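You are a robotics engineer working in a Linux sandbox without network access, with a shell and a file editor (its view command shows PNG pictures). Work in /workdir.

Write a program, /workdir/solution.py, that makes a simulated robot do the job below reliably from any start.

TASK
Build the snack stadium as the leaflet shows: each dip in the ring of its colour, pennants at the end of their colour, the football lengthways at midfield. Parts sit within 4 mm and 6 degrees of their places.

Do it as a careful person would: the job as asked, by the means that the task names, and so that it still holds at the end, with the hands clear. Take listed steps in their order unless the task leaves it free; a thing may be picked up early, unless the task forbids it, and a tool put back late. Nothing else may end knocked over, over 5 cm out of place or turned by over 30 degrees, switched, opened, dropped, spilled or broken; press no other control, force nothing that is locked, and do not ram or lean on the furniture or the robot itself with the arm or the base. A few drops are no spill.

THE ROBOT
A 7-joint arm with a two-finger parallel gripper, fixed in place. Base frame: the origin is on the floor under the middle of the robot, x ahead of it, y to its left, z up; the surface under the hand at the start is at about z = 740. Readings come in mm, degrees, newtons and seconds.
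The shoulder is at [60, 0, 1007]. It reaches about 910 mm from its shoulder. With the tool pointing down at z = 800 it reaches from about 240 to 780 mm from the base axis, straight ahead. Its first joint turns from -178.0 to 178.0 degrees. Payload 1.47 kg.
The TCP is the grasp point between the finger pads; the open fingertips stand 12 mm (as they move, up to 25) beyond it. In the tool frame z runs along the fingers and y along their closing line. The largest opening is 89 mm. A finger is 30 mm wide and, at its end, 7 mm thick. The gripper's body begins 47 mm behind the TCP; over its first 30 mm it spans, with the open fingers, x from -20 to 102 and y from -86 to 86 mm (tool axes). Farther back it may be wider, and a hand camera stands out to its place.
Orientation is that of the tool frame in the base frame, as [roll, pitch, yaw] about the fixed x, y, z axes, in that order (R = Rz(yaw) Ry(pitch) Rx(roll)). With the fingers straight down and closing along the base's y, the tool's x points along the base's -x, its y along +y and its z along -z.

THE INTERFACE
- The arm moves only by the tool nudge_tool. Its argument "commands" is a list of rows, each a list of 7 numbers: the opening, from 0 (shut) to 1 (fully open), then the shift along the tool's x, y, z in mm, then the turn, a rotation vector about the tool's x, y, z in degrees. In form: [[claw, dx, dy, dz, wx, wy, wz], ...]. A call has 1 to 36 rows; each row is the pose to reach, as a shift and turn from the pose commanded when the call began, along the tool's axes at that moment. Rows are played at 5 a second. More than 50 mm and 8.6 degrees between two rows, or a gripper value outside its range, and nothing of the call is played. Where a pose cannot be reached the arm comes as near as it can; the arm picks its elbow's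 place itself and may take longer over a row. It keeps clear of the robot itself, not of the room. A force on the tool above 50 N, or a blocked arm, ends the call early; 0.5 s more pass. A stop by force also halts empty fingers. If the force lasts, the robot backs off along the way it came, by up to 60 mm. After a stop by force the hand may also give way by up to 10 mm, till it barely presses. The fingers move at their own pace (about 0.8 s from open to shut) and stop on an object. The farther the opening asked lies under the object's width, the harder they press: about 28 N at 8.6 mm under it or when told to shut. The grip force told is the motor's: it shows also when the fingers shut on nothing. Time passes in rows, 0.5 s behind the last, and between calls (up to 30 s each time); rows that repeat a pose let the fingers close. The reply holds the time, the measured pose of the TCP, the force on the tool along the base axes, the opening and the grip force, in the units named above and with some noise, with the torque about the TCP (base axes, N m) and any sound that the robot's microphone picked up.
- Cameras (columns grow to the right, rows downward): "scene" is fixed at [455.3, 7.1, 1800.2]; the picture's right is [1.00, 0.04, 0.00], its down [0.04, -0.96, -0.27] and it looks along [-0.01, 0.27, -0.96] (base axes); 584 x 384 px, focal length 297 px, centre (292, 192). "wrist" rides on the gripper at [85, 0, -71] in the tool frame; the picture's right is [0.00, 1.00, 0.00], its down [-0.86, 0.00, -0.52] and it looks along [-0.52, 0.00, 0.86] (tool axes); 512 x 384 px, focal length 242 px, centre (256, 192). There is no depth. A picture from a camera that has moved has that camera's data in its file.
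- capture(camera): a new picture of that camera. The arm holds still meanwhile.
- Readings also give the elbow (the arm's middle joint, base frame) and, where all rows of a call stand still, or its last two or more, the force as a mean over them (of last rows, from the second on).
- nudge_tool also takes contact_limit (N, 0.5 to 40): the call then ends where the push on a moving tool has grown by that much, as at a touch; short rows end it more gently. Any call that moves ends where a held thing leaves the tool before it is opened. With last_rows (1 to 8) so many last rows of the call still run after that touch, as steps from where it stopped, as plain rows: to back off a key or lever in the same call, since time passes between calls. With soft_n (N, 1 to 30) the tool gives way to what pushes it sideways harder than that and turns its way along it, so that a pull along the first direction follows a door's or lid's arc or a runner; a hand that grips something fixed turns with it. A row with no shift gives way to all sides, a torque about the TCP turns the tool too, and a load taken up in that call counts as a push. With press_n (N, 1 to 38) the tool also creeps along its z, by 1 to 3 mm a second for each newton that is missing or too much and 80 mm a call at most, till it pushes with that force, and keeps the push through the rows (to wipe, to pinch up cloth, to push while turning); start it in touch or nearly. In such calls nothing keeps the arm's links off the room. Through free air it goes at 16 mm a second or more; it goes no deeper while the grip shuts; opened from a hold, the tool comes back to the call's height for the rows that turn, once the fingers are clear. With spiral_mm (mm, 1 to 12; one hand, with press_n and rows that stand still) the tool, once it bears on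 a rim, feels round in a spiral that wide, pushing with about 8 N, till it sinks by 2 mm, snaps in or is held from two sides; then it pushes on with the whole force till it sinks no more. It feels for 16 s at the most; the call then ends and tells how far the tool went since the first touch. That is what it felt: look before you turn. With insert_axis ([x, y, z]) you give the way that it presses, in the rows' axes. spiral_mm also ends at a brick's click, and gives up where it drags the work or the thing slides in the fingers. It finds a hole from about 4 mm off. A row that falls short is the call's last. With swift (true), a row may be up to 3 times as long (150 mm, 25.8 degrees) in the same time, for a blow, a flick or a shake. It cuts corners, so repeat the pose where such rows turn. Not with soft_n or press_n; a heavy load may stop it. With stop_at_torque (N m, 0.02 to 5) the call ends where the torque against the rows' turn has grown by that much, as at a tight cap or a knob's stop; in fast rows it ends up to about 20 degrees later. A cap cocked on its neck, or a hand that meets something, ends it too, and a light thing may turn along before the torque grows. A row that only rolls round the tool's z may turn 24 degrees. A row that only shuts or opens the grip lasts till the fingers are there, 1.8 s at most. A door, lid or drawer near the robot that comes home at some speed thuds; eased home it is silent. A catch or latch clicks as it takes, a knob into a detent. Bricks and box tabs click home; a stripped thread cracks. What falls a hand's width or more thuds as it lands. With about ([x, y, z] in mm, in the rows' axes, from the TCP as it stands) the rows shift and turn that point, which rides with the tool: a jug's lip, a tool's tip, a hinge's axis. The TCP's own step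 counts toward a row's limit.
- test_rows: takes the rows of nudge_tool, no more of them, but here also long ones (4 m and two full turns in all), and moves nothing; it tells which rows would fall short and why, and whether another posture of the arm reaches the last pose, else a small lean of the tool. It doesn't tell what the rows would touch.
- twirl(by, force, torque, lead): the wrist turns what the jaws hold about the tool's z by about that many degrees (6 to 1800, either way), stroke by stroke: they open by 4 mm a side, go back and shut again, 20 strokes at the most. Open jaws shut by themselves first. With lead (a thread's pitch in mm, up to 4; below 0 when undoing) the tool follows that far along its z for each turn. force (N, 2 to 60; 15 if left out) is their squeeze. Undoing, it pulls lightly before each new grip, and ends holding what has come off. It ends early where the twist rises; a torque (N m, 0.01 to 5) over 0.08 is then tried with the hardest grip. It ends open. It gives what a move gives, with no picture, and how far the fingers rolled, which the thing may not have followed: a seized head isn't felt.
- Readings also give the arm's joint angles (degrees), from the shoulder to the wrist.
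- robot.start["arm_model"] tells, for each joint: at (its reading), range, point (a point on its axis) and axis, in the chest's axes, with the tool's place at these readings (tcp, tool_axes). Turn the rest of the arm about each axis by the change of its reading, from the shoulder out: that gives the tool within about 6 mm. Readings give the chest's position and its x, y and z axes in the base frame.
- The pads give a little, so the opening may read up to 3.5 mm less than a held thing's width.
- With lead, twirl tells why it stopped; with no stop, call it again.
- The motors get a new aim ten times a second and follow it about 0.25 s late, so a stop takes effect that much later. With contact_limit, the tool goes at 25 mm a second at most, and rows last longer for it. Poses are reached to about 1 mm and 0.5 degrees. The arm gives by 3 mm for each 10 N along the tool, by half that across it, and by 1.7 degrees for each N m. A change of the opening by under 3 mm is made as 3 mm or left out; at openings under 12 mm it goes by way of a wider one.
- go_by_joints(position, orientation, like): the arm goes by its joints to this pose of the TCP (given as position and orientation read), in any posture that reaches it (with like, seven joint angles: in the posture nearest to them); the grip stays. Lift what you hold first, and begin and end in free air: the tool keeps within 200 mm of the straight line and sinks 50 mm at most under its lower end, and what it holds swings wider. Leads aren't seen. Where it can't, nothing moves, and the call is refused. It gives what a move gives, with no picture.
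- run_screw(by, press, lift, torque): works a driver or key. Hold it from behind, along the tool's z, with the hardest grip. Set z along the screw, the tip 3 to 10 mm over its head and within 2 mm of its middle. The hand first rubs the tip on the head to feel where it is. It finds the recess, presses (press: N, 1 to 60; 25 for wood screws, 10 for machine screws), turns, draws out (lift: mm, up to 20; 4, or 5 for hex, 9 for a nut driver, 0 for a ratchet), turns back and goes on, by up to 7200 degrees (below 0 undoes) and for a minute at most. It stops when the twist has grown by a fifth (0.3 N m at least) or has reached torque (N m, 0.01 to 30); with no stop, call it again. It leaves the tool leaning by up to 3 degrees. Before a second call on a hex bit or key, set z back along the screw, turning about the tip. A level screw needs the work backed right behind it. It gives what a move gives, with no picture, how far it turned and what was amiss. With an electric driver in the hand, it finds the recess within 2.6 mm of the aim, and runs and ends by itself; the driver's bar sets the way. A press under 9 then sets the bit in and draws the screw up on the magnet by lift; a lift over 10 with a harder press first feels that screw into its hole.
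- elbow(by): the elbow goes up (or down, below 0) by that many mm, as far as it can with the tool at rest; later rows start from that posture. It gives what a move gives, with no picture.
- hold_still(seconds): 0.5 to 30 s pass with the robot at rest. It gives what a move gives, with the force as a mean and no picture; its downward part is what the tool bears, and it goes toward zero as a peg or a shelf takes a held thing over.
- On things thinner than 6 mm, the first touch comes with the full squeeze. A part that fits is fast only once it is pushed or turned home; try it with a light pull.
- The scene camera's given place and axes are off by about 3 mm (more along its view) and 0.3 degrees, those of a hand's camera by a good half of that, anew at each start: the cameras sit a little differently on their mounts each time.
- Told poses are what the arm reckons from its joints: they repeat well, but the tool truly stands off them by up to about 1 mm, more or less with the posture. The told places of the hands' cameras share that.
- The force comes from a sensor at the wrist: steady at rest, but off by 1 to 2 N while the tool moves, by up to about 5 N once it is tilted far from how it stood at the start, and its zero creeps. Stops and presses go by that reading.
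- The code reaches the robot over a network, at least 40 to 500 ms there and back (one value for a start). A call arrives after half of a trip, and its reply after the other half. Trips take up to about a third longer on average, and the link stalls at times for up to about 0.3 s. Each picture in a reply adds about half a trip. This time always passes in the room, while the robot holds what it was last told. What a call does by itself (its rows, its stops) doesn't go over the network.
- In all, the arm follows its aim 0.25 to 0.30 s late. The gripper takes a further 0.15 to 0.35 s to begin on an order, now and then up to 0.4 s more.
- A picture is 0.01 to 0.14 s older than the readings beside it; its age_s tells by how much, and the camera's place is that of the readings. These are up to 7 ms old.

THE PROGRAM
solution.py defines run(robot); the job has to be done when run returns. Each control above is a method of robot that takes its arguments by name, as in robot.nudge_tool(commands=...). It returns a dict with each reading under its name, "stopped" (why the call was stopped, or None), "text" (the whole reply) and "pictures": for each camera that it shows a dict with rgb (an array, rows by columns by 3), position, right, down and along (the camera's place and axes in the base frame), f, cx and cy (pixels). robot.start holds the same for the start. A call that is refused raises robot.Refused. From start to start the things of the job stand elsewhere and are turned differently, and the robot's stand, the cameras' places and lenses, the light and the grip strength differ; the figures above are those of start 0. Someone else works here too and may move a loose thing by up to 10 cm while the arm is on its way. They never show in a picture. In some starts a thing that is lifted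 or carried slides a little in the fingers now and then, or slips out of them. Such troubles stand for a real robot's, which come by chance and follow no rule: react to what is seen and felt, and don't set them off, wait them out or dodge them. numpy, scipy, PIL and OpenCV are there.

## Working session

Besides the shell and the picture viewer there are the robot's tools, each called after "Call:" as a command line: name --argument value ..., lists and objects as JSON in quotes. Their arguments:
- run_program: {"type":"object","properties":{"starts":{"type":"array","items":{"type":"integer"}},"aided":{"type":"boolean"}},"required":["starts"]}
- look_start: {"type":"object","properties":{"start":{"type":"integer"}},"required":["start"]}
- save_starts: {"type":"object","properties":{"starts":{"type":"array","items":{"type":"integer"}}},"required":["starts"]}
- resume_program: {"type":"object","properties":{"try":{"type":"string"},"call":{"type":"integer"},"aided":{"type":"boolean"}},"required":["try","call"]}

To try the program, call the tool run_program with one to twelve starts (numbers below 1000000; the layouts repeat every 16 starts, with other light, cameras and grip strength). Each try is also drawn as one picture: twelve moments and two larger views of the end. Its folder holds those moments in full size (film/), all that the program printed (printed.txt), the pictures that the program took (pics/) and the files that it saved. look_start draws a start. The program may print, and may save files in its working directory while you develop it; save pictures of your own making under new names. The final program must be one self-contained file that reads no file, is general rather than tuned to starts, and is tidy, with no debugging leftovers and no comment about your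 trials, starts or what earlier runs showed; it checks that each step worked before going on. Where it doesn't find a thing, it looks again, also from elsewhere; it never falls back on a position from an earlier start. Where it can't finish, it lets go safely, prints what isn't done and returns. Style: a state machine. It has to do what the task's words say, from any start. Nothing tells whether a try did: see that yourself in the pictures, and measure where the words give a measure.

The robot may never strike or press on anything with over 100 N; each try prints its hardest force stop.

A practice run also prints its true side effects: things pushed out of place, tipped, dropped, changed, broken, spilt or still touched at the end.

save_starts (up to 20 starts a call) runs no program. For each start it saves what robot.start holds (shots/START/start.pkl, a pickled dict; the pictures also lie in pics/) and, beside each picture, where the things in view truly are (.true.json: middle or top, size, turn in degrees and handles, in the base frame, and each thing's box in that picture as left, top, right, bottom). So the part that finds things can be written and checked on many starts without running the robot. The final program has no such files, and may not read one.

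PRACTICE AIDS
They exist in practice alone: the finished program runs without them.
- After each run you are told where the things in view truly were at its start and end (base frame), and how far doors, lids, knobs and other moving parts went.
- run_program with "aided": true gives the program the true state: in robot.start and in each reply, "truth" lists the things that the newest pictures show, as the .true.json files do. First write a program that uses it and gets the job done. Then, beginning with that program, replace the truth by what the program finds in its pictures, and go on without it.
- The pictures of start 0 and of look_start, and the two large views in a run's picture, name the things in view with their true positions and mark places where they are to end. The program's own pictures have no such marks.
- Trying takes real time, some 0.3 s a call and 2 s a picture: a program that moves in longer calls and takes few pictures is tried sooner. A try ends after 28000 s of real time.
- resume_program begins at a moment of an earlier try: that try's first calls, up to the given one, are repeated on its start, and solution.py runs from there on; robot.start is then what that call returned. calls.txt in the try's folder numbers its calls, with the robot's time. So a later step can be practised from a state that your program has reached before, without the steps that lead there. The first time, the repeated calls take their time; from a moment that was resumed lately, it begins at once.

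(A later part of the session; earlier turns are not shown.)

```bash
cd /workdir; cat src/e_world.py src/f_arm.py
```

```text
# ---------------------------------------------------------------- what stands where

NOMINAL_TABLE = 740.0
ON_TABLE = (4, 4, 0.6, 0.15, 0.15, 5)


class Thing:
    """One thing. Its pose is kept relative to the board once it stands on it, and is None while it is lost."""

    def __init__(self, kind):
        self.kind, self.shape = kind, kind.shape
        self.base = self.local = self.last_seen = self.slot = None

    @property
    def at(self):
        return self.local if self.base is None or self.local is None else self.base.last_seen @ self.local

    def put(self, at, base=None):
        self.base, self.last_seen = base, at
        self.local = at if base is None else inv(base.last_seen) @ at

    def lose(self):
        self.last_seen = self.last_seen if self.local is None else self.at
        self.base = self.local = self.slot = None


class Terrain:
    """The height of everything on the table, grown by each of three margins."""

    CELL, HALF, MARGINS = 2, 800, (2, 6, 14)

    def __init__(self, bodies, middle, floor):
        self.corner = middle[:2] - self.HALF
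        heights = np.full((2 * self.HALF // self.CELL,) * 2, floor, np.float32)
        for shape, at in bodies:
            for corners, planes in shape.solids:
                cells = self.cells(apply(at, corners))
                grid = lattice(*(range(low, high + 1) for low, high in zip(cells.min(0), cells.max(0))))
                planes = planes @ inv(at)
                slack = 1.0 - (grid * self.CELL + self.corner) @ planes[:, :2].T - planes[:, 3]
                rising = planes[:, 2] > -1e-3
                top = (slack[:, rising] / planes[rising, 2].clip(1e-3)).min(1)
                foot = (slack[:, ~rising] / planes[~rising, 2]).max(1, initial=-1e9)
                keep = top > np.maximum(foot, floor)
                np.maximum.at(heights, tuple(grid[keep].astype(int).T), top[keep] - 1.0)
        self.maps = [cv2.dilate(heights, cv2.getStructuringElement(cv2.MORPH_ELLIPSE, (margin + 1,) * 2)) + margin
                     for margin in self.MARGINS]

    def cells(self, points):
        return np.round((points[:, :2] - self.corner) / self.CELL).astype(int).clip(0, 2 * self.HALF // self.CELL - 1)

    def rise(self, points):
        """How far the points would have to rise to keep each margin."""
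        i, j = self.cells(points).T
        return [(heights[i, j] - points[:, 2]).max() for heights in self.maps]


class World:
    def __init__(self, slots, middle):
        self.middle, self.ground = middle, shift(*middle)
        self.board = Thing(BOARD)
        kinds = sorted((slot.kind for slot in slots), key=lambda kind: -np.ptp(kind.shape.corners, axis=0).max())
        self.things = [self.board, Thing(LEAFLET), Thing(HOLDER)] + [Thing(kind) for kind in kinds]

    @property
    def table(self):
        return self.ground[2, 3]

    def level(self, T, height=0.0):
        """The pose, set upright at this height over the table."""
        T = inv(self.ground) @ T
        return self.ground @ flat(T[0, 3], T[1, 3], height, bearing(T[:3, 0]))

    def bodies(self, *without):
        return [(thing.shape, thing.at) for thing in self.things if thing.at is not None and thing not in without]

    def terrain(self, *without):
        return Terrain(self.bodies(*without), self.middle, self.table)

    def lost(self):
        return [thing for thing in self.things if thing.at is None]

    def overlaps(self, shape, at):
        points = apply(at, shape.skin[::3])
        return any((other.depth(apply(inv(there), points)) > -2).mean() > 0.35 for other, there in self.bodies())

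    def measure(self, thing, start, pictures, spread=ON_TABLE, reaches=(5, 3, 2, 1.5, 1.5), prior=None):
        """Fit the thing in the pictures; returns the fit and how well its paint matches there."""
        others = self.bodies(thing)
        found = fit(thing.shape, start, pictures, spread, others, reaches=reaches, prior=prior)
        return found, paint_match(thing.shape, found.at, pictures, others)

    def find(self, things, pictures, middle, half):
        """Search the pictures for these lost things, within a square around middle."""
        sweeps = {}
        for kind in dict.fromkeys(thing.kind for thing in things):
            wanted = [thing for thing in things if thing.kind is kind]
            sweep = sweeps.setdefault(kind.cell, Sweep(pictures, middle, half, kind.cell))
            rest = shift(0, 0, self.table + kind.stands)
            spread = np.array(ON_TABLE) * kind.cell / 2
            ranked = []
            for score, start in sweep.candidates(kind.shape, rest, kind.period, 2 * len(wanted) + 4):
                if self.overlaps(kind.shape, start):
                    continue
                if kind in PENNANTS.values():
                    start = max((start @ turn("z", yaw) for yaw in range(0, 360, 10)),
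                                key=lambda T: paint_match(kind.shape, T, pictures))
                found, paint = self.measure(wanted[0], start, pictures, spread, (kind.cell + 2, 4, 3, 2, 1.5))
                if found.support > 0.4 and paint > 0.35:
                    ranked.append((score * found.support * paint, found.at))
            for _, at in sorted(ranked, key=lambda entry: -entry[0]):
                if wanted and not self.overlaps(kind.shape, at):
                    wanted.pop().put(self.level(at, kind.stands))

    def confirm(self, thing, pictures):
        """Refresh where the thing stands. False where the pictures show that it is gone, None where they can't tell."""
        if thing.base is not None:
            found, paint = self.measure(thing, thing.at, pictures, (0.6, 0.6, 0.3, 0.2, 0.2, 1.5), (2.5, 1.5, 1.5))
        else:
            height = min((0, thing.kind.stands), key=lambda z: abs(self.table + z - thing.at[2, 3]))
            found, paint = self.measure(thing, thing.at, pictures, prior=self.level(thing.at, height))
        if found.count < 25:
            return None
        if found.support < 0.4:
            return False if found.support < 0.25 or paint < 0.3 else None
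        thing.put(found.at, thing.base)
        return True
# ---------------------------------------------------------------- the arm

FULL_OPENING = 89.0
WRIST_BEHIND, WRIST_ASIDE, ARM_LENGTH = 247.0, 76.0, 648.0


class Interrupted(Exception):
    """A move ended before its goal."""


def eased(curve, mm, degrees):
    """Poses along curve(0..1) that start and end gently and lie no farther apart than this."""
    probes = [curve(s) for s in np.linspace(0, 1, 17)]
    steps = np.array([gap(a, b) for a, b in zip(probes, probes[1:])]) / (mm, degrees)
    way = np.r_[0, np.cumsum(steps.max(1) + 1e-6)]
    t = np.linspace(0, 1, int(np.ceil(1.5 * way[-1])) + 1)[1:]
    return [curve(s) for s in np.interp(way[-1] * (t - np.sin(2 * np.pi * t) / (4 * np.pi)), way, np.linspace(0, 1, 17))]


def straight(start, goal, mm=30, degrees=6):
    step = untwist(inv(start) @ goal)
    return eased(lambda s: start @ twist(s * step), mm, degrees)


class Arm:
    def __init__(self, robot):
        self.robot = robot
        self.read(robot.start)
        self.aim, self.claw = self.at, self.opening
        self.shoulder = robot.start["chest position"] + np.array(robot.start["arm_model"]["point"][1]) @ np.array(robot.start["chest axes"])
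        self.told_mount = inv(self.at) @ Picture(robot.start["pictures"]["wrist"]).camera
        self.mount = np.eye(4)

    def read(self, reply):
        self.at = pose(reply["position"], Rotation.from_euler("xyz", reply["orientation"], degrees=True).as_matrix())
        self.opening, self.stopped = reply["opening"], reply["stopped"]
        self.force, self.torque = np.array(reply["ft_force"]), np.array(reply["ft_torque"])

    def rows(self, poses):
        return [[float(np.clip(self.claw / FULL_OPENING, 0, 1)), *map(float, untwist(inv(self.aim) @ T))] for T in poses]

    def play(self, poses, touch=None):
        """Run through the poses. Returns whether a push of touch newtons ended the move."""
        limits = {} if touch is None else {"contact_limit": touch}
        for first in range(0, len(poses), 36):
            part = poses[first:first + 36]
            self.read(self.robot.nudge_tool(commands=self.rows(part), **limits))
            if touch and "as much as was asked" in (self.stopped or ""):
                way = [a @ twist(s * untwist(inv(a) @ b)) for a, b in zip([self.aim] + part, part) for s in np.linspace(0, 1, 16)]
                self.aim = min(way, key=lambda T: np.hypot(*gap(T, self.at)))
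                return True
            distance, angle = gap(self.at, part[-1])
            if self.stopped or distance > 8 or angle > 3:
                self.aim = self.at
                raise Interrupted(self.stopped or "the arm fell short")
            self.aim = part[-1]
        return False

    def press(self, newtons, seconds, **manner):
        """Creep straight down till the push is this strong."""
        rows = self.rows([self.aim] * int(min(5 * seconds, 36)))
        self.read(self.robot.nudge_tool(commands=rows, press_n=newtons, insert_axis=(-self.aim[2, :3]).tolist(), **manner))
        self.aim = self.at

    def settle(self, poses):
        """Run through the poses in free air and come to rest; the reading then trims the reckoned aim."""
        self.play(poses + poses[-1:] * 3)
        error = untwist(inv(self.aim) @ self.at)
        self.aim = self.aim @ twist(error * (1.0 if norm(error[:3]) > 1.5 else 0.4))

    def rest(self):
        self.play([self.aim] * 3)

    def set_jaws(self, opening):
        self.claw = opening
        self.play([self.aim] * 4)

    def look(self):
        shot = self.robot.capture(camera="wrist")["pictures"]["wrist"]
        return Picture(shot, self.mount, Picture(shot).camera @ inv(self.told_mount), self.opening)

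    def polar(self, T):
        """Azimuth, radius and height about the shoulder, spin from the outward direction, and the hand's lean."""
        hand, offset = T @ FLIP, T[:3, 3] - self.shoulder
        lean = swing(hand[2, :3], UP)
        spin = wrap(bearing((hand @ inv(lean))[:3, 0]) - bearing(offset))
        return np.r_[bearing(offset), norm(offset[:2]), T[2, 3], spin, untwist(lean)[3:5]]

    def unpolar(self, q):
        return flat(*self.shoulder[:2], q[2], q[0]) @ flat(q[1], 0, 0, q[3]) @ twist(np.r_[0, 0, 0, q[4:], 0]) @ FLIP

    def slack(self, T):
        """How much reach is to spare at this pose."""
        d = apply(inv(T), self.shoulder) + (0, 0, WRIST_BEHIND)
        return ARM_LENGTH - np.hypot(d[2], norm(d[:2]) - WRIST_ASIDE)

    def route(self, start, goal, terrain, points, lowest):
        """Up, round the shoulder and down, so that the points (tool frame) pass over everything."""
        a, b = self.polar(start), self.polar(goal)
        s = np.linspace(0, 1, 41)
        needs = []
        for q in a + np.outer(s, b - a):
            placed = apply(self.unpolar(q), points)
            needs.append(q[2] + max(0, terrain.rise(placed)[-1] + 8, lowest - placed[:, 2].min()))
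        needs = np.maximum(needs, np.maximum(np.r_[needs[1:], 0], np.r_[0, needs[:-1]]))
        heights = np.minimum(np.maximum.accumulate(needs), np.maximum.accumulate(needs[::-1])[::-1])

        def over(t):
            q = a + t * (b - a)
            q[2] = np.interp(t, s, heights)
            return self.unpolar(q)

        return straight(start, over(0)) + eased(over, 42, 7.5) + straight(over(1), goal)

    def reaches(self, poses):
        """Whether the robot says that it can follow these poses."""
        chosen = [poses[round(i)] for i in np.linspace(0, len(poses) - 1, min(36, len(poses)))]
        try:
            return not self.robot.test_rows(commands=self.rows(chosen)).get("would fall short")
        except self.robot.Refused:
            return False
```

```bash
cd /workdir; cat src/g_plan.py src/h_job.py
```

```text
# ---------------------------------------------------------------- choosing a grip

@dataclass
class Stance:
    """How the hand stands to a thing: which of the thing's like sides it faces, its lean, and its opening."""
    cost: float
    turned: np.ndarray
    lean: np.ndarray
    opening: float


@dataclass
class Plan:
    cost: float
    thing: Thing
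    slot: Slot
    grip: Grip
    pick: Stance
    place: Stance


def crowding(terrain, tool, grip, opening):
    """The cost of having the hand here, both open and shut; infinite where it would touch something."""
    rise = np.max([terrain.rise(apply(tool, hand_shape(round(w)).skin)) for w in (opening, grip.width)], 0)
    return np.inf if rise[0] > 0 else 4.0 * (rise[1] > 0) + 1.0 * (rise[2] > 0)


def stances(arm, terrain, at, kind, grip, leans=(0,)):
    """The two best ways to have this grip on a thing of this kind at this pose."""
    options = []
    for turned in kind.turns:
        for angle in leans:
            lean = about(PADS, turn("x", angle))
            tool = at @ turned @ grip.tool @ lean
            slack = min(arm.slack(tool), arm.slack(shift(0, 0, 130) @ tool))
            if slack < 8:
                continue
            _, radius, _, spin, *_ = arm.polar(tool)
            if abs(spin) < 170:
                cost = 0.6 * abs(angle) + 0.08 * max(0, 35 - slack) + 0.004 * abs(spin)
                cost += 0.08 * max(0, abs(spin) - np.interp(radius, [200, 320], [40, 125]))
                openings = [min(grip.width + room + 0.6 * abs(angle), FULL_OPENING) for room in (20, 14, 9)]
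                options.append(min((Stance(cost + 0.8 * i + crowding(terrain, tool, grip, opening), turned, lean, opening)
                                    for i, opening in enumerate(openings)), key=lambda stance: stance.cost))
            break
    return sorted((stance for stance in options if stance.cost < np.inf), key=lambda stance: stance.cost)[:2]


def plans(arm, world, things, slots):
    """Ways to take one of the things to one of the slots, the best first."""
    found = []
    for thing in things:
        terrain = world.terrain(thing)
        for grip in thing.kind.grips:
            picks = stances(arm, terrain, thing.at, thing.kind, grip, (0, 4, -4, 8, -8, 12, -12, 16, -16))
            for slot in slots if picks else ():
                if slot.kind is thing.kind:
                    places = stances(arm, terrain, world.board.at @ slot.seat, thing.kind, grip)
                    found += [Plan(grip.cost + pick.cost + place.cost + 3 * slot.attempts, thing, slot, grip, pick, place)
                              for pick in picks for place in places]
    return sorted(found, key=lambda plan: plan.cost)
# ---------------------------------------------------------------- the job

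OVER_ALL = 128.0
MOST_ATTEMPTS = 6


class State(Enum):
    SURVEY = auto()
    CALIBRATE = auto()
    CHOOSE = auto()
    SEARCH = auto()
    APPROACH = auto()
    GRASP = auto()
    CARRY = auto()
    ALIGN = auto()
    INSERT = auto()
    RELEASE = auto()
    VERIFY = auto()
    RECOVER = auto()
    PUT_BACK = auto()
    INSPECT = auto()
    FINISH = auto()
    END = auto()


def raised(T, mm):
    return shift(0, 0, mm) @ T


class Job:
    def __init__(self, robot):
        self.arm = Arm(robot)
        self.slots = leaflet_steps()
        scene = Picture(robot.start["pictures"]["scene"])
        middle = scene.eye + scene.camera[:3, 2] * (NOMINAL_TABLE - scene.eye[2]) / scene.camera[2, 2]
        self.world = World(self.slots, middle)
        self.plan = self.held = self.source = None
        self.surveys = self.searches = self.inspections = self.mishaps = self.tries = 0
        self.calibrated = False

    def work(self, state=State.SURVEY):
        while state is not State.END:
            try:
                state = getattr(self, state.name.lower())()
            except (Interrupted, self.arm.robot.Refused) as reason:
                print("Interrupted in {}: {}".format(state.name, reason))
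                self.mishaps += 1
                state = State.RECOVER if self.mishaps < 25 else State.END
        self.report()

    # ---- helpers

    def open_slots(self):
        return [slot for slot in self.slots if not any(thing.slot is slot for thing in self.world.things)]

    def bulk(self):
        """Points on the hand and on what it holds, in the tool frame."""
        points = hand_shape(round(max(self.arm.claw, self.arm.opening))).skin
        return points if self.held is None else np.r_[points, apply(self.held, self.plan.thing.shape.skin)]

    def terrain(self):
        return self.world.terrain(*([] if self.held is None else [self.plan.thing]))

    def above(self, T, terrain):
        """The pose, raised till hand and load are over everything."""
        points = apply(T, self.bulk())
        return raised(T, max(0, terrain.rise(points)[-1] + 8, self.world.table + OVER_ALL - points[:, 2].min()))

    def travel(self, goal, over=OVER_ALL):
        terrain = self.terrain()
        self.arm.settle(self.arm.route(self.arm.aim, self.above(goal, terrain), terrain, self.bulk(), self.world.table + over))

    def lower(self, goal, touch=5):
        """Go straight to the goal where nothing should be in the way."""
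        if self.arm.play(straight(self.arm.aim, goal, 12), touch):
            raise Interrupted("something is in the way")
        self.arm.settle([goal])

    def view(self, point, spin, tilt, distance):
        """A tool pose from which the wrist camera sees the point clear of the fingers."""
        heading = bearing(point - self.arm.shoulder) + spin
        tool = flat(*point, heading) @ FLIP @ turn("y", tilt)
        return tool @ shift(*-self.arm.told_mount[:3, 3] - distance * unit(np.array([-0.4, 0, 0.92])))

    def look_around(self, point, spins, distance):
        pictures = []
        tilt = np.interp(norm((point - self.arm.shoulder)[:2]), [250, 500, 800], [0, 25, 38])
        for spin in sorted(spins, reverse=bool(self.arm.polar(self.arm.aim)[3] > 0)):
            self.travel(self.view(point, spin, tilt, distance))
            pictures.append(self.arm.look())
        return pictures

    def watch(self, picture, point):
        """Check the board and the loose things around the point; what is gone becomes lost."""
        for thing in self.world.things:
            wanted = thing.at is not None and thing.base is None and thing.kind is not LEAFLET
            if wanted and not (self.held is not None and thing is self.plan.thing):
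                near = norm(apply(thing.at, thing.shape.corners)[:, :2] - point[:2], axis=1).min() < 170
                if near and self.world.confirm(thing, [picture]) is False:
                    thing.lose()

    def pick_pose(self):
        plan = self.plan
        return plan.thing.at @ plan.pick.turned @ plan.grip.tool @ plan.pick.lean

    def built_in(self, kind, point):
        """The part of this kind that sits nearest to the point."""
        placed = [thing for thing in self.world.things if thing.kind is kind and thing.slot]
        return min(placed, key=lambda thing: norm(thing.at[:2, 3] - point[:2]))

    def bearers(self):
        """The parts that are to take the held one."""
        kind, seat = self.plan.slot.kind, self.world.board.at @ self.plan.slot.seat
        if kind in WALLS:
            return [self.built_in(TOWER, apply(seat, (x, 0, 0))) for x in (-130, 130)]
        if kind is SCOREBOARD:
            return [self.built_in(LONG_WALL, seat[:3, 3])]
        return [self.built_in(TOWER, seat[:3, 3])] if kind in PENNANTS.values() else []

    def target(self):
        """Where the held part is to end, going by where its bearers really stand."""
        kind, seat = self.plan.slot.kind, self.world.board.at @ self.plan.slot.seat
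        bearers = [inv(seat) @ thing.at for thing in self.bearers()]
        if kind in WALLS:
            a, b = (min(apply(T, circle(11, TOWER_HEIGHT, n=4)), key=lambda p: abs(p[0])) for T in bearers)
            seat = seat @ flat(*(a + b)[:2] / 2, 0, bearing(b - a))
        elif kind is SCOREBOARD:
            seat = seat @ shift(0, apply(bearers[0], (0, 0, WALL_HEIGHT))[1], 0)
        elif bearers:
            seat = seat @ shift(*apply(bearers[0], (0, 0, TOWER_HEIGHT))[:2], 0)
        return seat @ self.plan.place.turned

    def place_pose(self, height=0.0):
        return raised(self.target(), height) @ inv(self.held)

    def misplacement(self, thing, slot):
        """How far (mm, degrees) the thing is from its seat."""
        seat = self.world.board.at @ slot.seat
        if thing.kind.period == 0:
            return gap(seat @ turn("z", bearing((inv(seat) @ thing.at)[:3, 0])), thing.at)
        return min((gap(seat @ turned, thing.at) for turned in thing.kind.turns), key=lambda errors: errors[1])

    def check_grip(self):
        if abs(self.arm.opening - self.plan.grip.width) > 3:
            raise Interrupted("the {} is not in the hand".format(self.plan.thing.kind.name))

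    def measure_held(self, picture):
        """Take the part's place in the hand from the picture where it has slid since it was gripped."""
        kind, expected = self.plan.thing.kind, picture.tool @ self.held
        spread = (3, 0.2, 3, kind.wobble[0], 3, kind.wobble[1])
        found = fit(kind.shape, expected, [picture], spread, frame=picture.tool, reaches=(8, 6, 4, 3, 2, 1.5, 1.5))
        slid = norm(apply(found.at, kind.shape.corners) - apply(expected, kind.shape.corners), axis=1).max()
        if found.support > 0.3 and slid > 2.5:
            self.held = inv(picture.tool) @ found.at
        self.plan.thing.put(picture.tool @ self.held)

    # ---- states

    def survey(self):
        """Look the whole table over, from other places each time, for whatever is lost."""
        arm, world = self.arm, self.world
        self.surveys += 1
        offset = (0, 9, -9)[self.surveys % 3 - 1]
        side = np.sign(arm.polar(arm.aim)[0] - bearing(world.middle - arm.shoulder))
        stations = [(450, 33, 415, a) for a in (40, 13, -13, -40)] + [(640, 33, 415, a) for a in (-46, -23)]
        stations += [(805, 62, 525, -12), (640, 33, 415, 0), (805, 62, 525, 12), (640, 33, 415, 23), (640, 33, 415, 46)]
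        arm.set_jaws(FULL_OPENING)
        pictures = []
        for radius, tilt, distance, azimuth in stations:
            spot = flat(*arm.shoulder[:2], world.table, bearing(world.middle - arm.shoulder) + side * azimuth + offset)
            self.travel(self.view(apply(spot, (radius, 0, 0)), 0, tilt, distance), over=275)
            pictures.append(arm.look())
        for thing in world.things:
            if thing.at is not None and thing.base is None and world.confirm(thing, pictures) is False:
                thing.lose()
        world.find(world.lost(), pictures, world.middle, 600)
        if world.lost() and self.surveys < 2 or world.board.at is None and self.surveys < 4:
            return State.SURVEY
        if world.board.at is None:
            return State.FINISH
        return State.CHOOSE if self.calibrated else State.CALIBRATE

    def calibrate(self):
        """Learn the wrist camera's true mount and the table's height from views of the board."""
        arm, world = self.arm, self.world
        pictures, fits = [], []
        for spin, tilt, distance in ((-130, 0, 255), (-45, 22, 225), (45, 0, 255), (130, 22, 225), (0, 10, 225)):
            self.travel(self.view(apply(world.board.at, (0, 0, DECK)), spin, tilt, distance))
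            pictures.append(arm.look())
            fits.append(world.measure(world.board, world.board.at, pictures[-1:], (5, 5, 5, 1, 1, 2))[0])
            if fits[-1].support < 0.5:
                world.board.lose()
                return State.SEARCH
        arm.mount, world.ground = calibrate(pictures, fits)
        for thing in world.things:
            if thing.at is not None:
                thing.put(world.level(thing.at, thing.kind.stands))
        world.board.put(world.ground)
        self.calibrated = True
        return State.CHOOSE

    def search(self):
        """Look for each lost thing around where it was, and then everywhere."""
        world = self.world
        self.searches += 1
        for thing in world.lost():
            if thing.at is None and thing.last_seen is not None:
                point = np.r_[thing.last_seen[:2, 3], world.table]
                self.arm.set_jaws(FULL_OPENING)
                pictures = self.look_around(point, (-50, 0, 50), 330)
                world.find(world.lost(), pictures, point, 150 + norm(thing.shape.corners, axis=1).max())
        if any(thing.last_seen is not None for thing in world.lost()):
            for thing in world.lost():
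                thing.last_seen = None
            return State.SURVEY
        return State.CHOOSE if self.calibrated else State.CALIBRATE

    def choose(self):
        """Take the next open seat of the leaflet's first unfinished step, and a part and grip for it."""
        arm, world = self.arm, self.world
        if any(thing.last_seen is not None for thing in world.lost()):
            return State.SEARCH if self.searches < 20 else State.FINISH
        waiting = self.open_slots()
        if not waiting:
            return State.INSPECT
        slots = [slot for slot in waiting if slot.step == waiting[0].step and slot.attempts < MOST_ATTEMPTS]
        things = [thing for thing in world.things
                  if thing.at is not None and thing.slot is None and any(slot.kind is thing.kind for slot in slots)]
        for self.plan in plans(arm, world, things, slots)[:25]:
            terrain, hand = world.terrain(self.plan.thing), hand_shape(round(self.plan.pick.opening)).skin
            pick, place = self.pick_pose(), self.target() @ self.plan.grip.tool
            lowest = world.table + OVER_ALL
            if arm.reaches(arm.route(arm.aim, pick, terrain, hand, lowest) + arm.route(pick, place, terrain, hand, lowest)):
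                return State.APPROACH
        return State.FINISH

    def approach(self):
        """Come down around the part in stages, and look at each whether all is still as it was."""
        arm, world, plan = self.arm, self.world, self.plan
        arm.claw = plan.pick.opening
        self.travel(self.pick_pose())
        top = apply(plan.thing.at, plan.thing.shape.corners)[:, 2].max()
        low = top + 15 - apply(self.pick_pose(), self.bulk())[:, 2].min()
        for height in (low, 0, None):
            picture = arm.look()
            self.watch(picture, plan.thing.at[:3, 3])
            if any(thing.last_seen is not None for thing in world.lost()):
                return State.CHOOSE
            if height is not None:
                if crowding(world.terrain(plan.thing), self.pick_pose(), plan.grip, plan.pick.opening) == np.inf:
                    plan.slot.attempts += 0.5
                    return State.CHOOSE
                self.lower(raised(self.pick_pose(), height))
        return State.GRASP

    def grasp(self):
        arm, plan = self.arm, self.plan
        plan.slot.attempts += 1
        self.source = plan.thing.at @ plan.pick.turned
        self.held = inv(plan.grip.tool)
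        offset = apply(inv(arm.at), apply(self.source, plan.grip.tool[:3, 3]))
        self.held = shift(offset[0], 0, offset[2]) @ self.held
        arm.set_jaws(max(0, plan.grip.width - plan.thing.kind.squeeze))
        self.check_grip()
        self.tries = 0
        offset = (inv(self.target()) @ self.source)[:3, 3]
        if norm(offset[:2]) < 3 and offset[2] < plan.thing.kind.entry - 3:
            return State.INSERT
        if arm.play(straight(arm.aim, raised(arm.aim, 30), 10), touch=5):
            return State.PUT_BACK
        self.check_grip()
        return State.CARRY

    def carry(self):
        self.travel(self.place_pose())
        self.check_grip()
        return State.ALIGN

    def align(self):
        """Measure part and seat in one picture, first from high up and then from just over the seat."""
        arm, world, kind = self.arm, self.world, self.plan.thing.kind
        for height in (kind.entry + 12, None):
            picture = arm.look()
            self.measure_held(picture)
            if world.confirm(world.board, [picture]) is False:
                return State.PUT_BACK
            for thing in self.bearers():
                world.confirm(thing, [picture])
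            if height is not None:
                self.lower(self.place_pose(height))
                self.check_grip()
        return State.INSERT

    def wiggle(self, start, goal, sway, rows, touch):
        """Go from start to goal while sway(phase) moves the tool to and fro. Returns whether a push ended it."""
        step = untwist(inv(start) @ goal)
        return self.arm.play([sway(np.pi * k / 3) @ start @ twist(step * k / rows) for k in range(1, rows)] + [goal], touch)

    def start_wall(self):
        """Feed the end under the camera into its slot first, then tip the other end down into its own."""
        arm, kind = self.arm, self.plan.thing.kind
        half, hand = kind.shape.corners[:, 0].max(), inv(self.held)
        pitch = np.degrees(9 / (2 * half))

        def wall(height, along=0.0, tip=0.0):
            return self.target() @ shift(along, 0, kind.entry + height) @ about((half, 0, 0), turn("y", tip)) @ hand

        def sideways(phase):
            return shift(*1.0 * np.sin(phase) * self.target()[:3, 1])

        def yawing(phase):
            return about(apply(self.target(), (half, 0, 0)), turn("z", np.degrees(1.4 * np.sin(phase) / (2 * half))))

        arm.settle(straight(arm.aim, wall(3, -0.7, pitch), 5))
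        if self.wiggle(wall(2, -0.7, pitch), wall(-5, -0.7, pitch), sideways, 18, 8):
            return False
        return not self.wiggle(wall(-5, 0.4, pitch), wall(-5, 0.4), yawing, 30, 8)

    def height_left(self):
        return (inv(self.target()) @ self.arm.at @ self.held)[2, 3]

    def insert(self):
        """Press the part home with a yielding hand; where it stands on a rim, feel round for the hole."""
        arm, kind = self.arm, self.plan.thing.kind
        self.tries += 1
        if kind.entry < 10:
            arm.play(straight(arm.aim, self.place_pose(-2), 6), kind.press)
            arm.rest()
        elif self.height_left() > kind.entry:
            if kind in WALLS:
                self.start_wall()
            else:
                arm.settle(straight(arm.aim, self.place_pose(kind.entry + 3), 5))
        for newtons in (8, 12, 20) if kind.entry >= 10 else ():
            arm.press(newtons, 1.5 + self.height_left() / 14, soft_n=1)
            self.check_grip()
            if self.height_left() > kind.entry - 4:
                arm.press(10, 2, spiral_mm=4)
            if self.height_left() < 1.5:
                break
        self.check_grip()
        if self.height_left() < max(2.5, kind.entry - 6):
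            return State.RELEASE
        if arm.play(straight(arm.aim, self.place_pose(kind.entry + 15), 8), touch=5 + arm.force[2].clip(0)):
            return State.RELEASE
        return State.ALIGN if self.tries < 3 else State.PUT_BACK

    def let_go(self, opening):
        """Open the hand and draw it up clear of the part."""
        arm, thing = self.arm, self.plan.thing
        thing.put(arm.at @ self.held)
        self.held = None
        arm.set_jaws(opening)
        top = apply(thing.at, thing.shape.corners)[:, 2].max()
        arm.settle(straight(arm.aim, raised(arm.aim, top + 30 - apply(arm.aim, self.bulk())[:, 2].min()), 15))

    def release(self):
        self.let_go(self.plan.place.opening)
        return State.VERIFY

    def verify(self):
        world, thing, slot = self.world, self.plan.thing, self.plan.slot
        picture = self.arm.look()
        world.confirm(world.board, [picture])
        found, _ = world.measure(thing, self.target(), [picture], (2, 2, 0.5, 0.3, 0.3, 3))
        if found.support < 0.35:
            thing.lose()
            return State.CHOOSE
        thing.put(found.at, world.board)
        distance, angle = self.misplacement(thing, slot)
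        if distance < 2.8 and angle < 4:
            thing.slot = slot
        return State.CHOOSE

    def put_back(self):
        """Return the held part to where it was taken from."""
        arm = self.arm
        self.travel(self.source @ inv(self.held))
        self.measure_held(arm.look())
        arm.play(straight(arm.aim, raised(self.source, -2) @ inv(self.held), 8), 4)
        self.let_go(self.plan.pick.opening)
        return State.CHOOSE

    def recover(self):
        """Back away upward, and carry on with the part if it is still in the hand."""
        arm = self.arm
        arm.rest()
        if self.held is not None and abs(arm.opening - self.plan.grip.width) > 3:
            self.plan.thing.put(arm.at @ self.held)
            self.plan.thing.lose()
            self.held = None
            arm.set_jaws(self.plan.pick.opening)
        arm.settle(straight(arm.aim, self.above(arm.aim, self.terrain()), 15))
        if self.held is None:
            return State.CHOOSE
        self.tries += 1
        return State.CARRY if self.tries < 3 else State.PUT_BACK

    def inspect(self):
        """Look the finished stadium over from all sides; a part that is out of place is done again."""
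        world = self.world
        self.inspections += 1
        self.arm.set_jaws(FULL_OPENING)
        pictures = self.look_around(apply(world.board.at, (0, 0, DECK)), (-110, -35, 35, 110), 330)
        world.confirm(world.board, pictures)
        for thing in world.things:
            if thing.slot:
                found, _ = world.measure(thing, thing.at, pictures, (2, 2, 2, 1, 1, 3))
                thing.put(found.at, world.board)
                distance, angle = self.misplacement(thing, thing.slot)
                if found.count > 40 and found.support < 0.25:
                    thing.lose()
                elif distance > 3.5 or angle > 5:
                    thing.slot = None
        return State.CHOOSE if self.open_slots() and self.inspections < 3 else State.FINISH

    def finish(self):
        self.arm.settle(straight(self.arm.aim, self.above(self.arm.aim, self.terrain())))
        return State.END

    def report(self):
        for slot in self.open_slots():
            print("Not done:", slot)
        if not self.open_slots():
            print("The snack stadium is built.")


def run(robot):
    Job(robot).work()
```

```bash
cd /workdir; cat dev/harness.py dev/resume.py dev/build.py dev/lib.py dev/inst.py dev/xbase.py dev/mk.sh dev/dl.sh tmp/stop_walls.py tmp/d1.py tmp/d2.py; ls runs tmp
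```

```text
# ---- development harness
import pickle as _pk, time as _tm, traceback as _tb
np.set_printoptions(precision=2, suppress=True, linewidth=200)
_LOG=[]; _ST={'state':'','job':None,'t':0}; _out=open('debug.txt','w')
def _p(*a): print('%6.1f'%_ST['t'],*a,file=_out,flush=True)
class _R:
    def __init__(s,r): s.r=r; s.start=r.start; s.Refused=r.Refused; s.n=0
    def __getattr__(s,name):
        def call(**kw):
            a=getattr(s.r,name)(**kw); s.n+=1; _ST['t']=a.get('time',_ST['t']); j=_ST['job']
            if name=='capture':
                c=a['pictures'][kw['camera']]
                _LOG.append(dict(kind='pic',n=s.n,t=_ST['t'],state=_ST['state'],shot=dict(c,rgb=cv2.imencode('.png',c['rgb'])[1]),truth=a.get('truth'),opening=j.arm.opening,mount=j.arm.mount,told=j.arm.told_mount,held=j.held,table=j.world.table,
                    cur=j.world.things.index(j.plan.thing) if j.plan else None,things=[(t.kind.name,t.at,t.slot is not None) for t in j.world.things]))
                _p('   pic',len(_LOG)-1,'call',s.n)
            elif name=='test_rows':
                if a.get('would fall short'): _p('   test:',a['text'][:200])
            elif name=='nudge_tool':
                extra=[l for l in a['text'].split('\n') if l.split(':')[0] not in('time','position','orientation','ft_force','ft_torque','opening','grasp_force','joint angles','elbow','chest position','chest axes','mean force',"joints allow a turn about the tool's z of")]
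                if _ST['state'] in('insert','grasp','release','put_back') or extra:
                    e=''
                    if j.held is not None and _ST['state']=='insert':
                        T=pose(a['position'],Rotation.from_euler('xyz',a['orientation'],degrees=True).as_matrix()); e=untwist(inv(j.target())@T@j.held)
                        e=str(e)+' F%s M%s'%(j.target()[:3,:3].T@a['ft_force'],j.target()[:3,:3].T@a['ft_torque'])
                    else: e='z%.1f F%s M%s'%(a['position'][2],a['ft_force'],a['ft_torque'])
                    _p('   c%d'%s.n,len(kw['commands']),''.join(k[:2]+str(round(v,1)) for k,v in kw.items() if k not in('commands','insert_axis')),e,'w%.1f g%.0f'%(a['opening'],a['grasp_force']),' | '.join(extra).replace('the force on the tool changed by as much as was asked; the commanded pose now lies on the row\'s line, as far along as the tool got','TOUCH')[:250])
            return a
        return call
import copy as _cp, os as _os
_SN={}
def _snap(j,name):
    W=j.world; pl=j.plan; ix=W.things.index
    _SN[j.arm.robot.n]=dict(state=name,aim=j.arm.aim,claw=j.arm.claw,mount=j.arm.mount,told=j.arm.told_mount,shoulder=j.arm.shoulder,ground=W.ground,middle=W.middle,
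      things=[(None if t.base is None else ix(t.base),t.local,t.last_seen,None if t.slot is None else j.slots.index(t.slot)) for t in W.things],
      plan=None if pl is None else (ix(pl.thing),j.slots.index(pl.slot),(pl.grip.tool,pl.grip.width,pl.grip.cost),vars(pl.pick),vars(pl.place)),held=j.held,source=j.source,calibrated=j.calibrated)
def _restore(robot,d):
    st=dict(robot.start); st.update(d['start']); robot=_R(robot); robot.start=dict(d['start'],**{k:v for k,v in robot.start.items() if k not in('pictures','arm_model')}); robot.n=d['n']
    j=Job(robot); W=j.world; j.arm.aim,j.arm.claw,j.arm.mount,j.arm.told_mount,j.arm.shoulder=d['aim'],d['claw'],d['mount'],d['told'],d['shoulder']; W.ground,W.middle=d['ground'],d['middle']
    for t,(b,l,s,k) in zip(W.things,d['things']): t.base,t.local,t.last_seen,t.slot=None if b is None else W.things[b],l,s,None if k is None else j.slots[k]
    if d['plan']: a,b,g,p,q=d['plan']; j.plan=Plan(0,W.things[a],j.slots[b],Grip(*g),Stance(**p),Stance(**q))
    j.held,j.source,j.calibrated,j.surveys=d['held'],d['source'],d['calibrated'],1; _ST['job']=j
    return j
_STOP=lambda j,name: False
def _wrap(name):
    f=getattr(Job,name)
    def g(self):
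        if _STOP(self,name): return State.END
        _ST['state']=name; _ST['job']=self; t0=_tm.process_time(); _p(name.upper(),'call',self.arm.robot.n); _snap(self,name); r=f(self); pl=self.plan
        if name=='choose' and r is State.APPROACH:
            _p('  ',pl.slot,'cost %.1f grip %.1f pick %.1f place %.1f open %d/%d'%(pl.cost,pl.grip.cost,pl.pick.cost,pl.place.cost,pl.pick.opening,pl.place.opening),'at',pl.grip.tool[:3,3],'pick',self.arm.polar(self.pick_pose()).round(),'place',self.arm.polar(self.target()@pl.grip.tool).round(),'cpu %.1f'%(_tm.process_time()-t0))
        if name in('survey','search'): _p('   lost',[t.kind.name for t in self.world.lost()],'cpu %.1f'%(_tm.process_time()-t0))
        if name=='calibrate': _p('   mount',untwist(self.arm.mount),'table',self.world.table)
        if name=='verify' and pl.thing.at is not None: _p('   placed',pl.thing.kind.name,untwist(inv(self.world.board.at@pl.slot.seat@pl.place.turned)@pl.thing.at),'OK' if pl.thing.slot else 'BAD')
        if name=='inspect':
            for t in self.world.things:
                if t.slot: _p('   final',t.kind.name,np.round(self.misplacement(t,t.slot),1))
        return r
    setattr(Job,name,g)
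for _s in State:
    if _s is not State.END: _wrap(_s.name.lower())
_measure=World.measure
def _m(self,thing,start,*a,**k):
    f,p=_measure(self,thing,start,*a,**k); j=_ST['job']
    if _ST['state'] not in('survey',) and (f.count>=25 and f.support<.45 or _ST['state'] in('verify','align','inspect','search') or j.plan and thing is j.plan.thing): _p('     fit',thing.kind.name,'s%.2f p%.2f n%d'%(f.support,p,f.count),untwist(inv(start)@f.at))
    return f,p
World.measure=_m
_mh=Job.measure_held
def _h(self,picture):
    k=self.plan.thing.kind; h=self.held; r=_mh(self,picture); f=fit(k.shape,picture.tool@h,[picture],(3,.2,3,k.wobble[0],3,k.wobble[1]),frame=picture.tool,reaches=(8,6,4,3,2,1.5,1.5)); _p('     held s%.2f n%d'%(f.support,f.count),untwist(inv(picture.tool)@f.at@inv(h)),'SLID' if self.held is not h else ''); return r
Job.measure_held=_h
_print=print
def print(*a,**k):
    if 'file' not in k: _p('!!',*a)
    _print(*a,**k)
def run(robot):
    try:
        if '_RESUME' in globals(): j=_restore(robot,_RESUME); _go(j,State[_RESUME['state'].upper()])
        else: Job(_R(robot)).work()
    except Exception: print(_tb.format_exc())
    finally: _pk.dump(_LOG,open('log.pkl','wb')); _pk.dump(_SN,open('snaps.pkl','wb'))
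def _go(j,state): j.work(state)
"""usage: resume.py RUN CALL [extra.py]: builds solution.py that carries on from that snapshot"""
import sys,pickle,base64,zlib,re; sys.path.insert(0,'dev'); import build, numpy as np
run,n=sys.argv[1],int(sys.argv[2]); d=pickle.load(open(f'runs/{run}/snaps.pkl','rb'))[n]
s=pickle.load(open('shots/0/start.pkl','rb'))
s={k:v for k,v in s.items() if k!='truth'}
for c in s['pictures'].values(): c['rgb']=np.zeros_like(c['rgb'])
d['start']=s; d['n']=n
t=build.text()+'\n\n'+open('dev/harness.py').read()+'\nimport base64,zlib\n_RESUME=_pk.loads(zlib.decompress(base64.b64decode(%r)))\n'%base64.b64encode(zlib.compress(pickle.dumps(d)))
for f in sys.argv[3:]: t+='\n'+open(f).read()
open('solution.py','w').write(t); compile(t,'solution.py','exec'); print('resume',d['state'],n)
import glob,sys
def text(upto='z'):
    fs=['src/_head.py']+sorted(f for f in glob.glob('src/[a-z]*.py') if f[4]<=upto)
    return '\n\n\n'.join(open(f).read().strip('\n') for f in fs)+'\n'
if __name__=='__main__':
    t=text()
    for extra in sys.argv[1:]: t+='\n\n'+open(extra).read()
    open('solution.py','w').write(t); compile(t,'solution.py','exec'); print(t.count('\n'),'lines')
import sys,pickle,time; sys.path.insert(0,'dev'); sys.path.insert(0,'tmp')
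import build
open('tmp/sol.py','w').write(build.text())
from sol import *
from sv import RUN,load,sheet,crop
np.set_printoptions(precision=2,suppress=True,linewidth=170)
def pic(c,mount=np.eye(4),name=''):
    return Picture(c) if c['rgb'].shape[1]!=512 else Picture(c,mount,c['at'],c['opening'])
def draw(p,bodies,others=(),box=None,k=2,gain=1.3,pad=12,maxs=640):
    uvs=[visible_edges(s,T,p,[b for b in list(bodies)+list(others) if b[1] is not T])[1] for s,T in bodies]; uv=np.concatenate(uvs)
    if box=='auto' and len(uv):
        lo=np.maximum(uv.min(0)-pad,0).astype(int); hi=(uv.max(0)+pad).astype(int); k=min(8,maxs/(hi-lo).max())
    else: lo=np.array([0,0]); hi=np.array(p.image.shape[1::-1])
    im=np.clip(p.image[lo[1]:hi[1],lo[0]:hi[0],::-1]*gain,0,255).astype(np.uint8); im=cv2.resize(im,None,fx=k,fy=k,interpolation=cv2.INTER_CUBIC)
    for u in (uv-lo+.5)*k-.5: cv2.circle(im,tuple(np.round(u).astype(int)),1 if k>1.5 else 0,(255,0,255),-1)
    return im
def dims(make,par,free,views,reaches=(3,2,1.5,1.5,1.2),refit=None):
    """views: list of [pictures, T, others]; refit: spread for the pose of each view"""
    par=dict(par)
    for reach in reaches:
        s=make(**par); S=[make(**dict(par,**{k:par[k]+1e-3})) for k in free]; H=np.eye(len(free))*.05; g=np.zeros(len(free)); res=[]
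        for v in views:
            if len(v)==3: v.append(v[1])
            if refit is not None: v[1]=fit(s,v[1],v[0],refit,v[2],reaches=(reach,),prior=v[3]).at
            T=v[1]; JJ=[];RR=[];WW=[]
            for p in v[0]:
                pts,uv,n=visible_edges(s,T,p,v[2])
                if not len(pts): continue
                e=apply(inv(T),p.eye); P0=apply(T,s.outline(e)[0]); idx=norm(P0[None]-pts[:,None],axis=2).argmin(1)
                o,st=nearest_edges(p,uv,n,reach); cols=[]
                for q in S:
                    P1=apply(T,q.outline(e)[0]); j=idx if len(P1)==len(P0) else None
                    if j is None: raise Exception('count')
                    cols.append(((p.project(P1[j])-uv)*n).sum(1)*1e3)
                if refit is not None:
                    for i in range(6): cols.append(((p.project(apply(T@twist(np.eye(6)[i]*1e-3)@inv(T),pts))-uv)*n).sum(1)*1e3)
                JJ.append(np.array(cols).T); RR.append(o); WW.append(np.clip((st-2)/12,0,1)/(1+(o/(.4*reach))**2)**2); res+=list(o[st>8])
            if not JJ: continue
            J,r,w=map(np.concatenate,(JJ,RR,WW)); h=J.T@(J*w[:,None]); b=J.T@(w*r); m=len(free)
            if refit is not None:
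                K=inv(h[m:,m:]+np.diag(1/np.square(refit))); H+=h[:m,:m]-h[:m,m:]@K@h[m:,:m]; g+=b[:m]
            else: H+=h; g+=b
        d=np.linalg.solve(H,g)*1.3
        for k,x in zip(free,d): par[k]+=x
    print('med %.2f n %d'%(np.median(np.abs(res)),len(res)),' '.join('%s=%.2f(%.2f)'%(k,par[k],x) for k,x in zip(free,np.sqrt(np.diag(inv(H)))*.5)))
    return par
def log(run): return pickle.load(open(f'runs/{run}/log.pkl','rb'))
KINDS={k.name:k for k in [BOARD,LEAFLET,HOLDER,GOAL,FOOTBALL,TOWER,LONG_WALL,SHORT_WALL,SCOREBOARD,*DIPS.values(),*PENNANTS.values()]}
def lpic(e,mount=None):
    shot=dict(e['shot'],rgb=cv2.imdecode(e['shot']['rgb'],1))
    if shot['rgb'].shape[1]!=512: return Picture(shot)
    return Picture(shot,e['mount'] if mount is None else mount,Picture(shot).camera@inv(e['told']),e['opening'])
def lbodies(e): return [(KINDS[n].shape,T) for n,T,_ in e['things'] if T is not None]
import sys; sys.path.insert(0,'dev')
from lib import *
import glob,os
def instances(runs,name):
    """approach picture groups: (pictures, pose, others, ground, run)"""
    out=[]
    for run in runs:
        L=log(run); i=0
        sn=pickle.load(open(f'runs/{run}/snaps.pkl','rb')); G=list(sn.values())[-1]['ground']
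        while i<len(L):
            if L[i]['state']=='approach':
                j=i
                while j+1<len(L) and L[j+1]['state']=='approach' and L[j+1]['cur']==L[i]['cur']: j+=1
                e=L[j]; n,T,_=e['things'][e['cur']]
                if name in n and j-i>=2 and j+1<len(L) and L[j+1]['state']=='align':
                    Tg=inv(G)@T; T=G@flat(Tg[0,3],Tg[1,3],KINDS[n].stands,bearing(Tg[:3,0]))
                    out.append(([lpic(x) for x in L[j-2:j+1]],T,[(KINDS[m].shape,U) for k,(m,U,_) in enumerate(e['things']) if U is not None and k!=e['cur']],G,run))
                i=j
            i+=1
    return out
def report(shape,I,views):
    for (P,T0,o,G,run),v in zip(I,views):
        T=v[1]; print(run,'z %.2f'%(inv(T0)@T)[2,3],*[untwist(inv(T)@fit(shape,T,[p],(3,3,3,1,1,3),o,reaches=(3,2,1.5,1.5)).at)[[0,1,2,3,4]] for p in P])
np.set_printoptions(precision=2, suppress=True, linewidth=200)
class X:
    def __init__(s,robot,frame=None):
        s.r=robot; s.read(robot.start); s.aim=s.at; s.T0=s.at; s.claw=0; s.F=pose(s.at[:3,3],(s.at@FLIP)[:3,:3]) if frame is None else frame
    def read(s,a):
        s.a=a; s.at=pose(a['position'],Rotation.from_euler('xyz',a['orientation'],degrees=True).as_matrix())
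    def P(s,*v):
        v=np.r_[v,np.zeros(6-len(v))]; return s.F@twist(v)@FLIP
    def go(s,poses,tag='',**kw):
        rows=[[s.claw/89,*map(float,untwist(inv(s.aim)@T))] for T in poses]
        t0=s.a['time']; s.read(s.r.nudge_tool(commands=rows,**kw)); a=s.a
        s.aim=s.at if a['stopped'] or 'press_n' in kw or 'soft_n' in kw else poses[-1]
        extra=[l for l in a['text'].split('\n') if l.split(':')[0] not in('time','position','orientation','ft_force','ft_torque','opening','grasp_force','joint angles','elbow','chest position','chest axes','mean force',"joints allow a turn about the tool's z of")]
        R=s.F[:3,:3].T
        print(tag,'%.1fs'%(a['time']-t0),untwist(inv(s.F)@s.at@FLIP),'F',R@a.get('mean force',a['ft_force']),'M',R@a['ft_torque'],'w',a['opening'],' | '.join(extra).replace('the force on the tool changed by as much as was asked; the commanded pose now lies on the row\'s line, as far along as the tool got','TOUCH')[:300])
    def truth(s,*names):
        a=s.r.capture(camera='wrist')
        for t in a.get('truth',[]):
            if any(n in t['name'] for n in names) and norm(np.array(t['centre'][:2])-s.at[:2,3])<200: print('   ',t['name'],t['centre'],t['yaw'],t['tilt'])
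#!/bin/bash
python dev/build.py dev/xbase.py $1
#!/bin/bash
# usage: dl.sh run from_t to_t
sed -e 's/mean force: \[[^]]*\]\( | \)\?//' -e "s/joints allow a turn about the tool's z of: \[[^]]*\]\( | \)\?//" runs/$1/debug.txt | awk -v a=$2 -v b=$3 '$1>=a && $1<=b' | grep -Ev '^ *[0-9.]+ +c[0-9]+ [0-9]+ z[0-9.]+ F.* g[0-9]+ *$' | cut -c1-230
_STOP=lambda j,name: name=='insert' and j.plan.slot.step>=6 or name in('put_back','recover')
import sys; sys.path.insert(0,'dev')
from inst import *
def make(wt,wv,wb,st,sb,sbb,r,zb,sv):
    s=Shape()
    def sec(w,sh,sb,z):
        side=np.array([(w,-w,z),(w,-sh,z),(sb,-sh,z),(sb,sh,z),(w,sh,z)])
        return np.concatenate([apply(turn('z',a),side) for a in (0,90,180,270)])
    s.loop(sec(wt,st,sb,75)); s.loop(sec(wb,st,sbb,zb))
    for p,q in zip(sec(wv,sv,sb,0.1),sec(wv,sv,sb,74.9)): s.line(p,q)
    s.ring(r,75)
    w=min(wt,wv,wb)-.05
    s.box(sb-.05,sb-.05,0.3,75,edges=False); h=(w-max(st,sv)-.05)/2
    for x,y in lattice([-(w-h),w-h],[-(w-h),w-h]): s.box(h,h,0.3,75,x,y,edges=False)
    return s
I=instances(['015_start0','015_start1'],'tower'); print(len(I))
par=dict(wt=17.7,wv=17.7,wb=17.7,st=3.55,sb=10.9,sbb=10.9,r=6.4,zb=0,sv=3.55)
V=[[P,T,o] for P,T,o,*_ in I]
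par=dims(make,par,['wt','wv','wb','st','sb','sbb','r','sv'],V,reaches=(4,3,2,1.5,1.5,1.2,1.2),refit=(5,5,5,.1,.1,5))
report(make(**par),I,V)
TOWER.shape=make(**par); sys.argv=['','runs/017_start0/x.pkl']; exec(open('tmp/a3.py').read())
import sys; sys.path.insert(0,'dev')
from inst import *
R=['015_start%d'%k for k in range(4)]
def make(r0,z0,ra,rc,r1,z1,r2,z2,r3,z3):
    s=Shape()
    s.lathe([ra,rc],[2,30]); s.solids=[]; s.solid(circle(min(ra,r0)-.4,z0+.2,n=24),circle(rc-.5,29,n=24))
    for r,z,n in ((r0,z0,50),(r1,z1,62),(r2,z2,56),(r3,z3,56)):
        p=circle(r,z,n=n); s.edges(p,np.cross(UP,p-(0,0,z)))
    for a in range(0,360,15): s.solid(apply(turn('z',a),rectangle(.6,3.1,31,23.8)),apply(turn('z',a),rectangle(.6,3.1,35,23.8)))
    return s
I=instances(R,'dip'); print(len(I))
par=dict(r0=21,z0=0.8,ra=21.4,rc=24.2,r1=25,z1=35,r2=22.7,z2=35.5,r3=22,z3=31)
s=make(**par); V=[]
for P,T,o,*_ in I:
    T=seek(s,T,P[2],T@scatter(5,5,0,0,0)@inv(T),o); T=fit(s,T,P,(3,3,.3,.1,.1,.01),o,reaches=(2,1.5,1.5)).at; V.append([P,T,o])
H=[]
for run,idx in (('015_start2',(25,)),('015_start3',(37,)),('015_start0',(19,31))):
    L=log(run)
    for i in idx:
        e=L[i]; p=lpic(e); T=p.tool@e['held']; T=seek(s,T,p,T@scatter(4,0,0,0,0)@inv(T)); T=fit(s,T,[p],(3,1,.5,.3,.3,.01),reaches=(2,1.5,1.5)).at; H.append([[p],T,[]])
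ims=[cv2.resize(draw(v[0][-1],[(s,v[1])],v[2],box='auto',gain=1.3,maxs=500,pad=8),(400,400)) for v in [V[k] for k in (1,6,8,11)]+H]
cv2.imwrite('tmp/o.png',np.vstack([np.hstack(ims[:4]),np.hstack(ims[4:])]))
par['z3']=32; par['r3']=22.3
par=dims(make,par,['r0','ra','rc','z1','r2','r3','z3'],V+H,reaches=(1.5,1.5,1.2,1.2,1.2),refit=(5,5,.2,.1,.1,.01))
report(make(**par),I,V)
runs:
002_start1
003_start0
004_start0
005_start0
006_start0
007_start4
008_start0
008_start1
008_start10
008_start11
008_start12
008_start2
008_start3
008_start5
008_start6
008_start7
008_start8
008_start9
009_start13
009_start14
009_start15
010_start0
011_start0
012_start0
013_start0
014_start0
015_start0
015_start1
015_start2
015_start3
016_start0
017_start0

tmp:
a.png
a1.py
a10.png
a2.py
a3.py
a4.py
a5.py
a6.png
b.png
board.pkl
c.png
cal.pkl
d1.py
d2.py
d3.py
e_above.png
e_all.png
e_done.png
e_p157_120.png
e_p157_205.png
e_p260_120.png
e_p260_205.png
e_p362_120.png
e_p362_205.png
e_p55_120.png
e_p55_205.png
e_scene.png
e_top.png
m0.png
m1.png
m2.png
m3.png
mean.pkl
o.png
o1.txt
o2.png
o2.txt
o3.png
prof
sol.py
stop_walls.py
t1.py
t2.py
t3.py
t4.py
t5.py
t6.py
t7.py
t8.py
t9.py
truth.pkl
world0.pkl
world1.pkl
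world10.pkl
world11.pkl
world12.pkl
world13.pkl
world14.pkl
world15.pkl
world2.pkl
world3.pkl
world4.pkl
world5.pkl
world6.pkl
world7.pkl
world8.pkl
world9.pkl
x1.py
```

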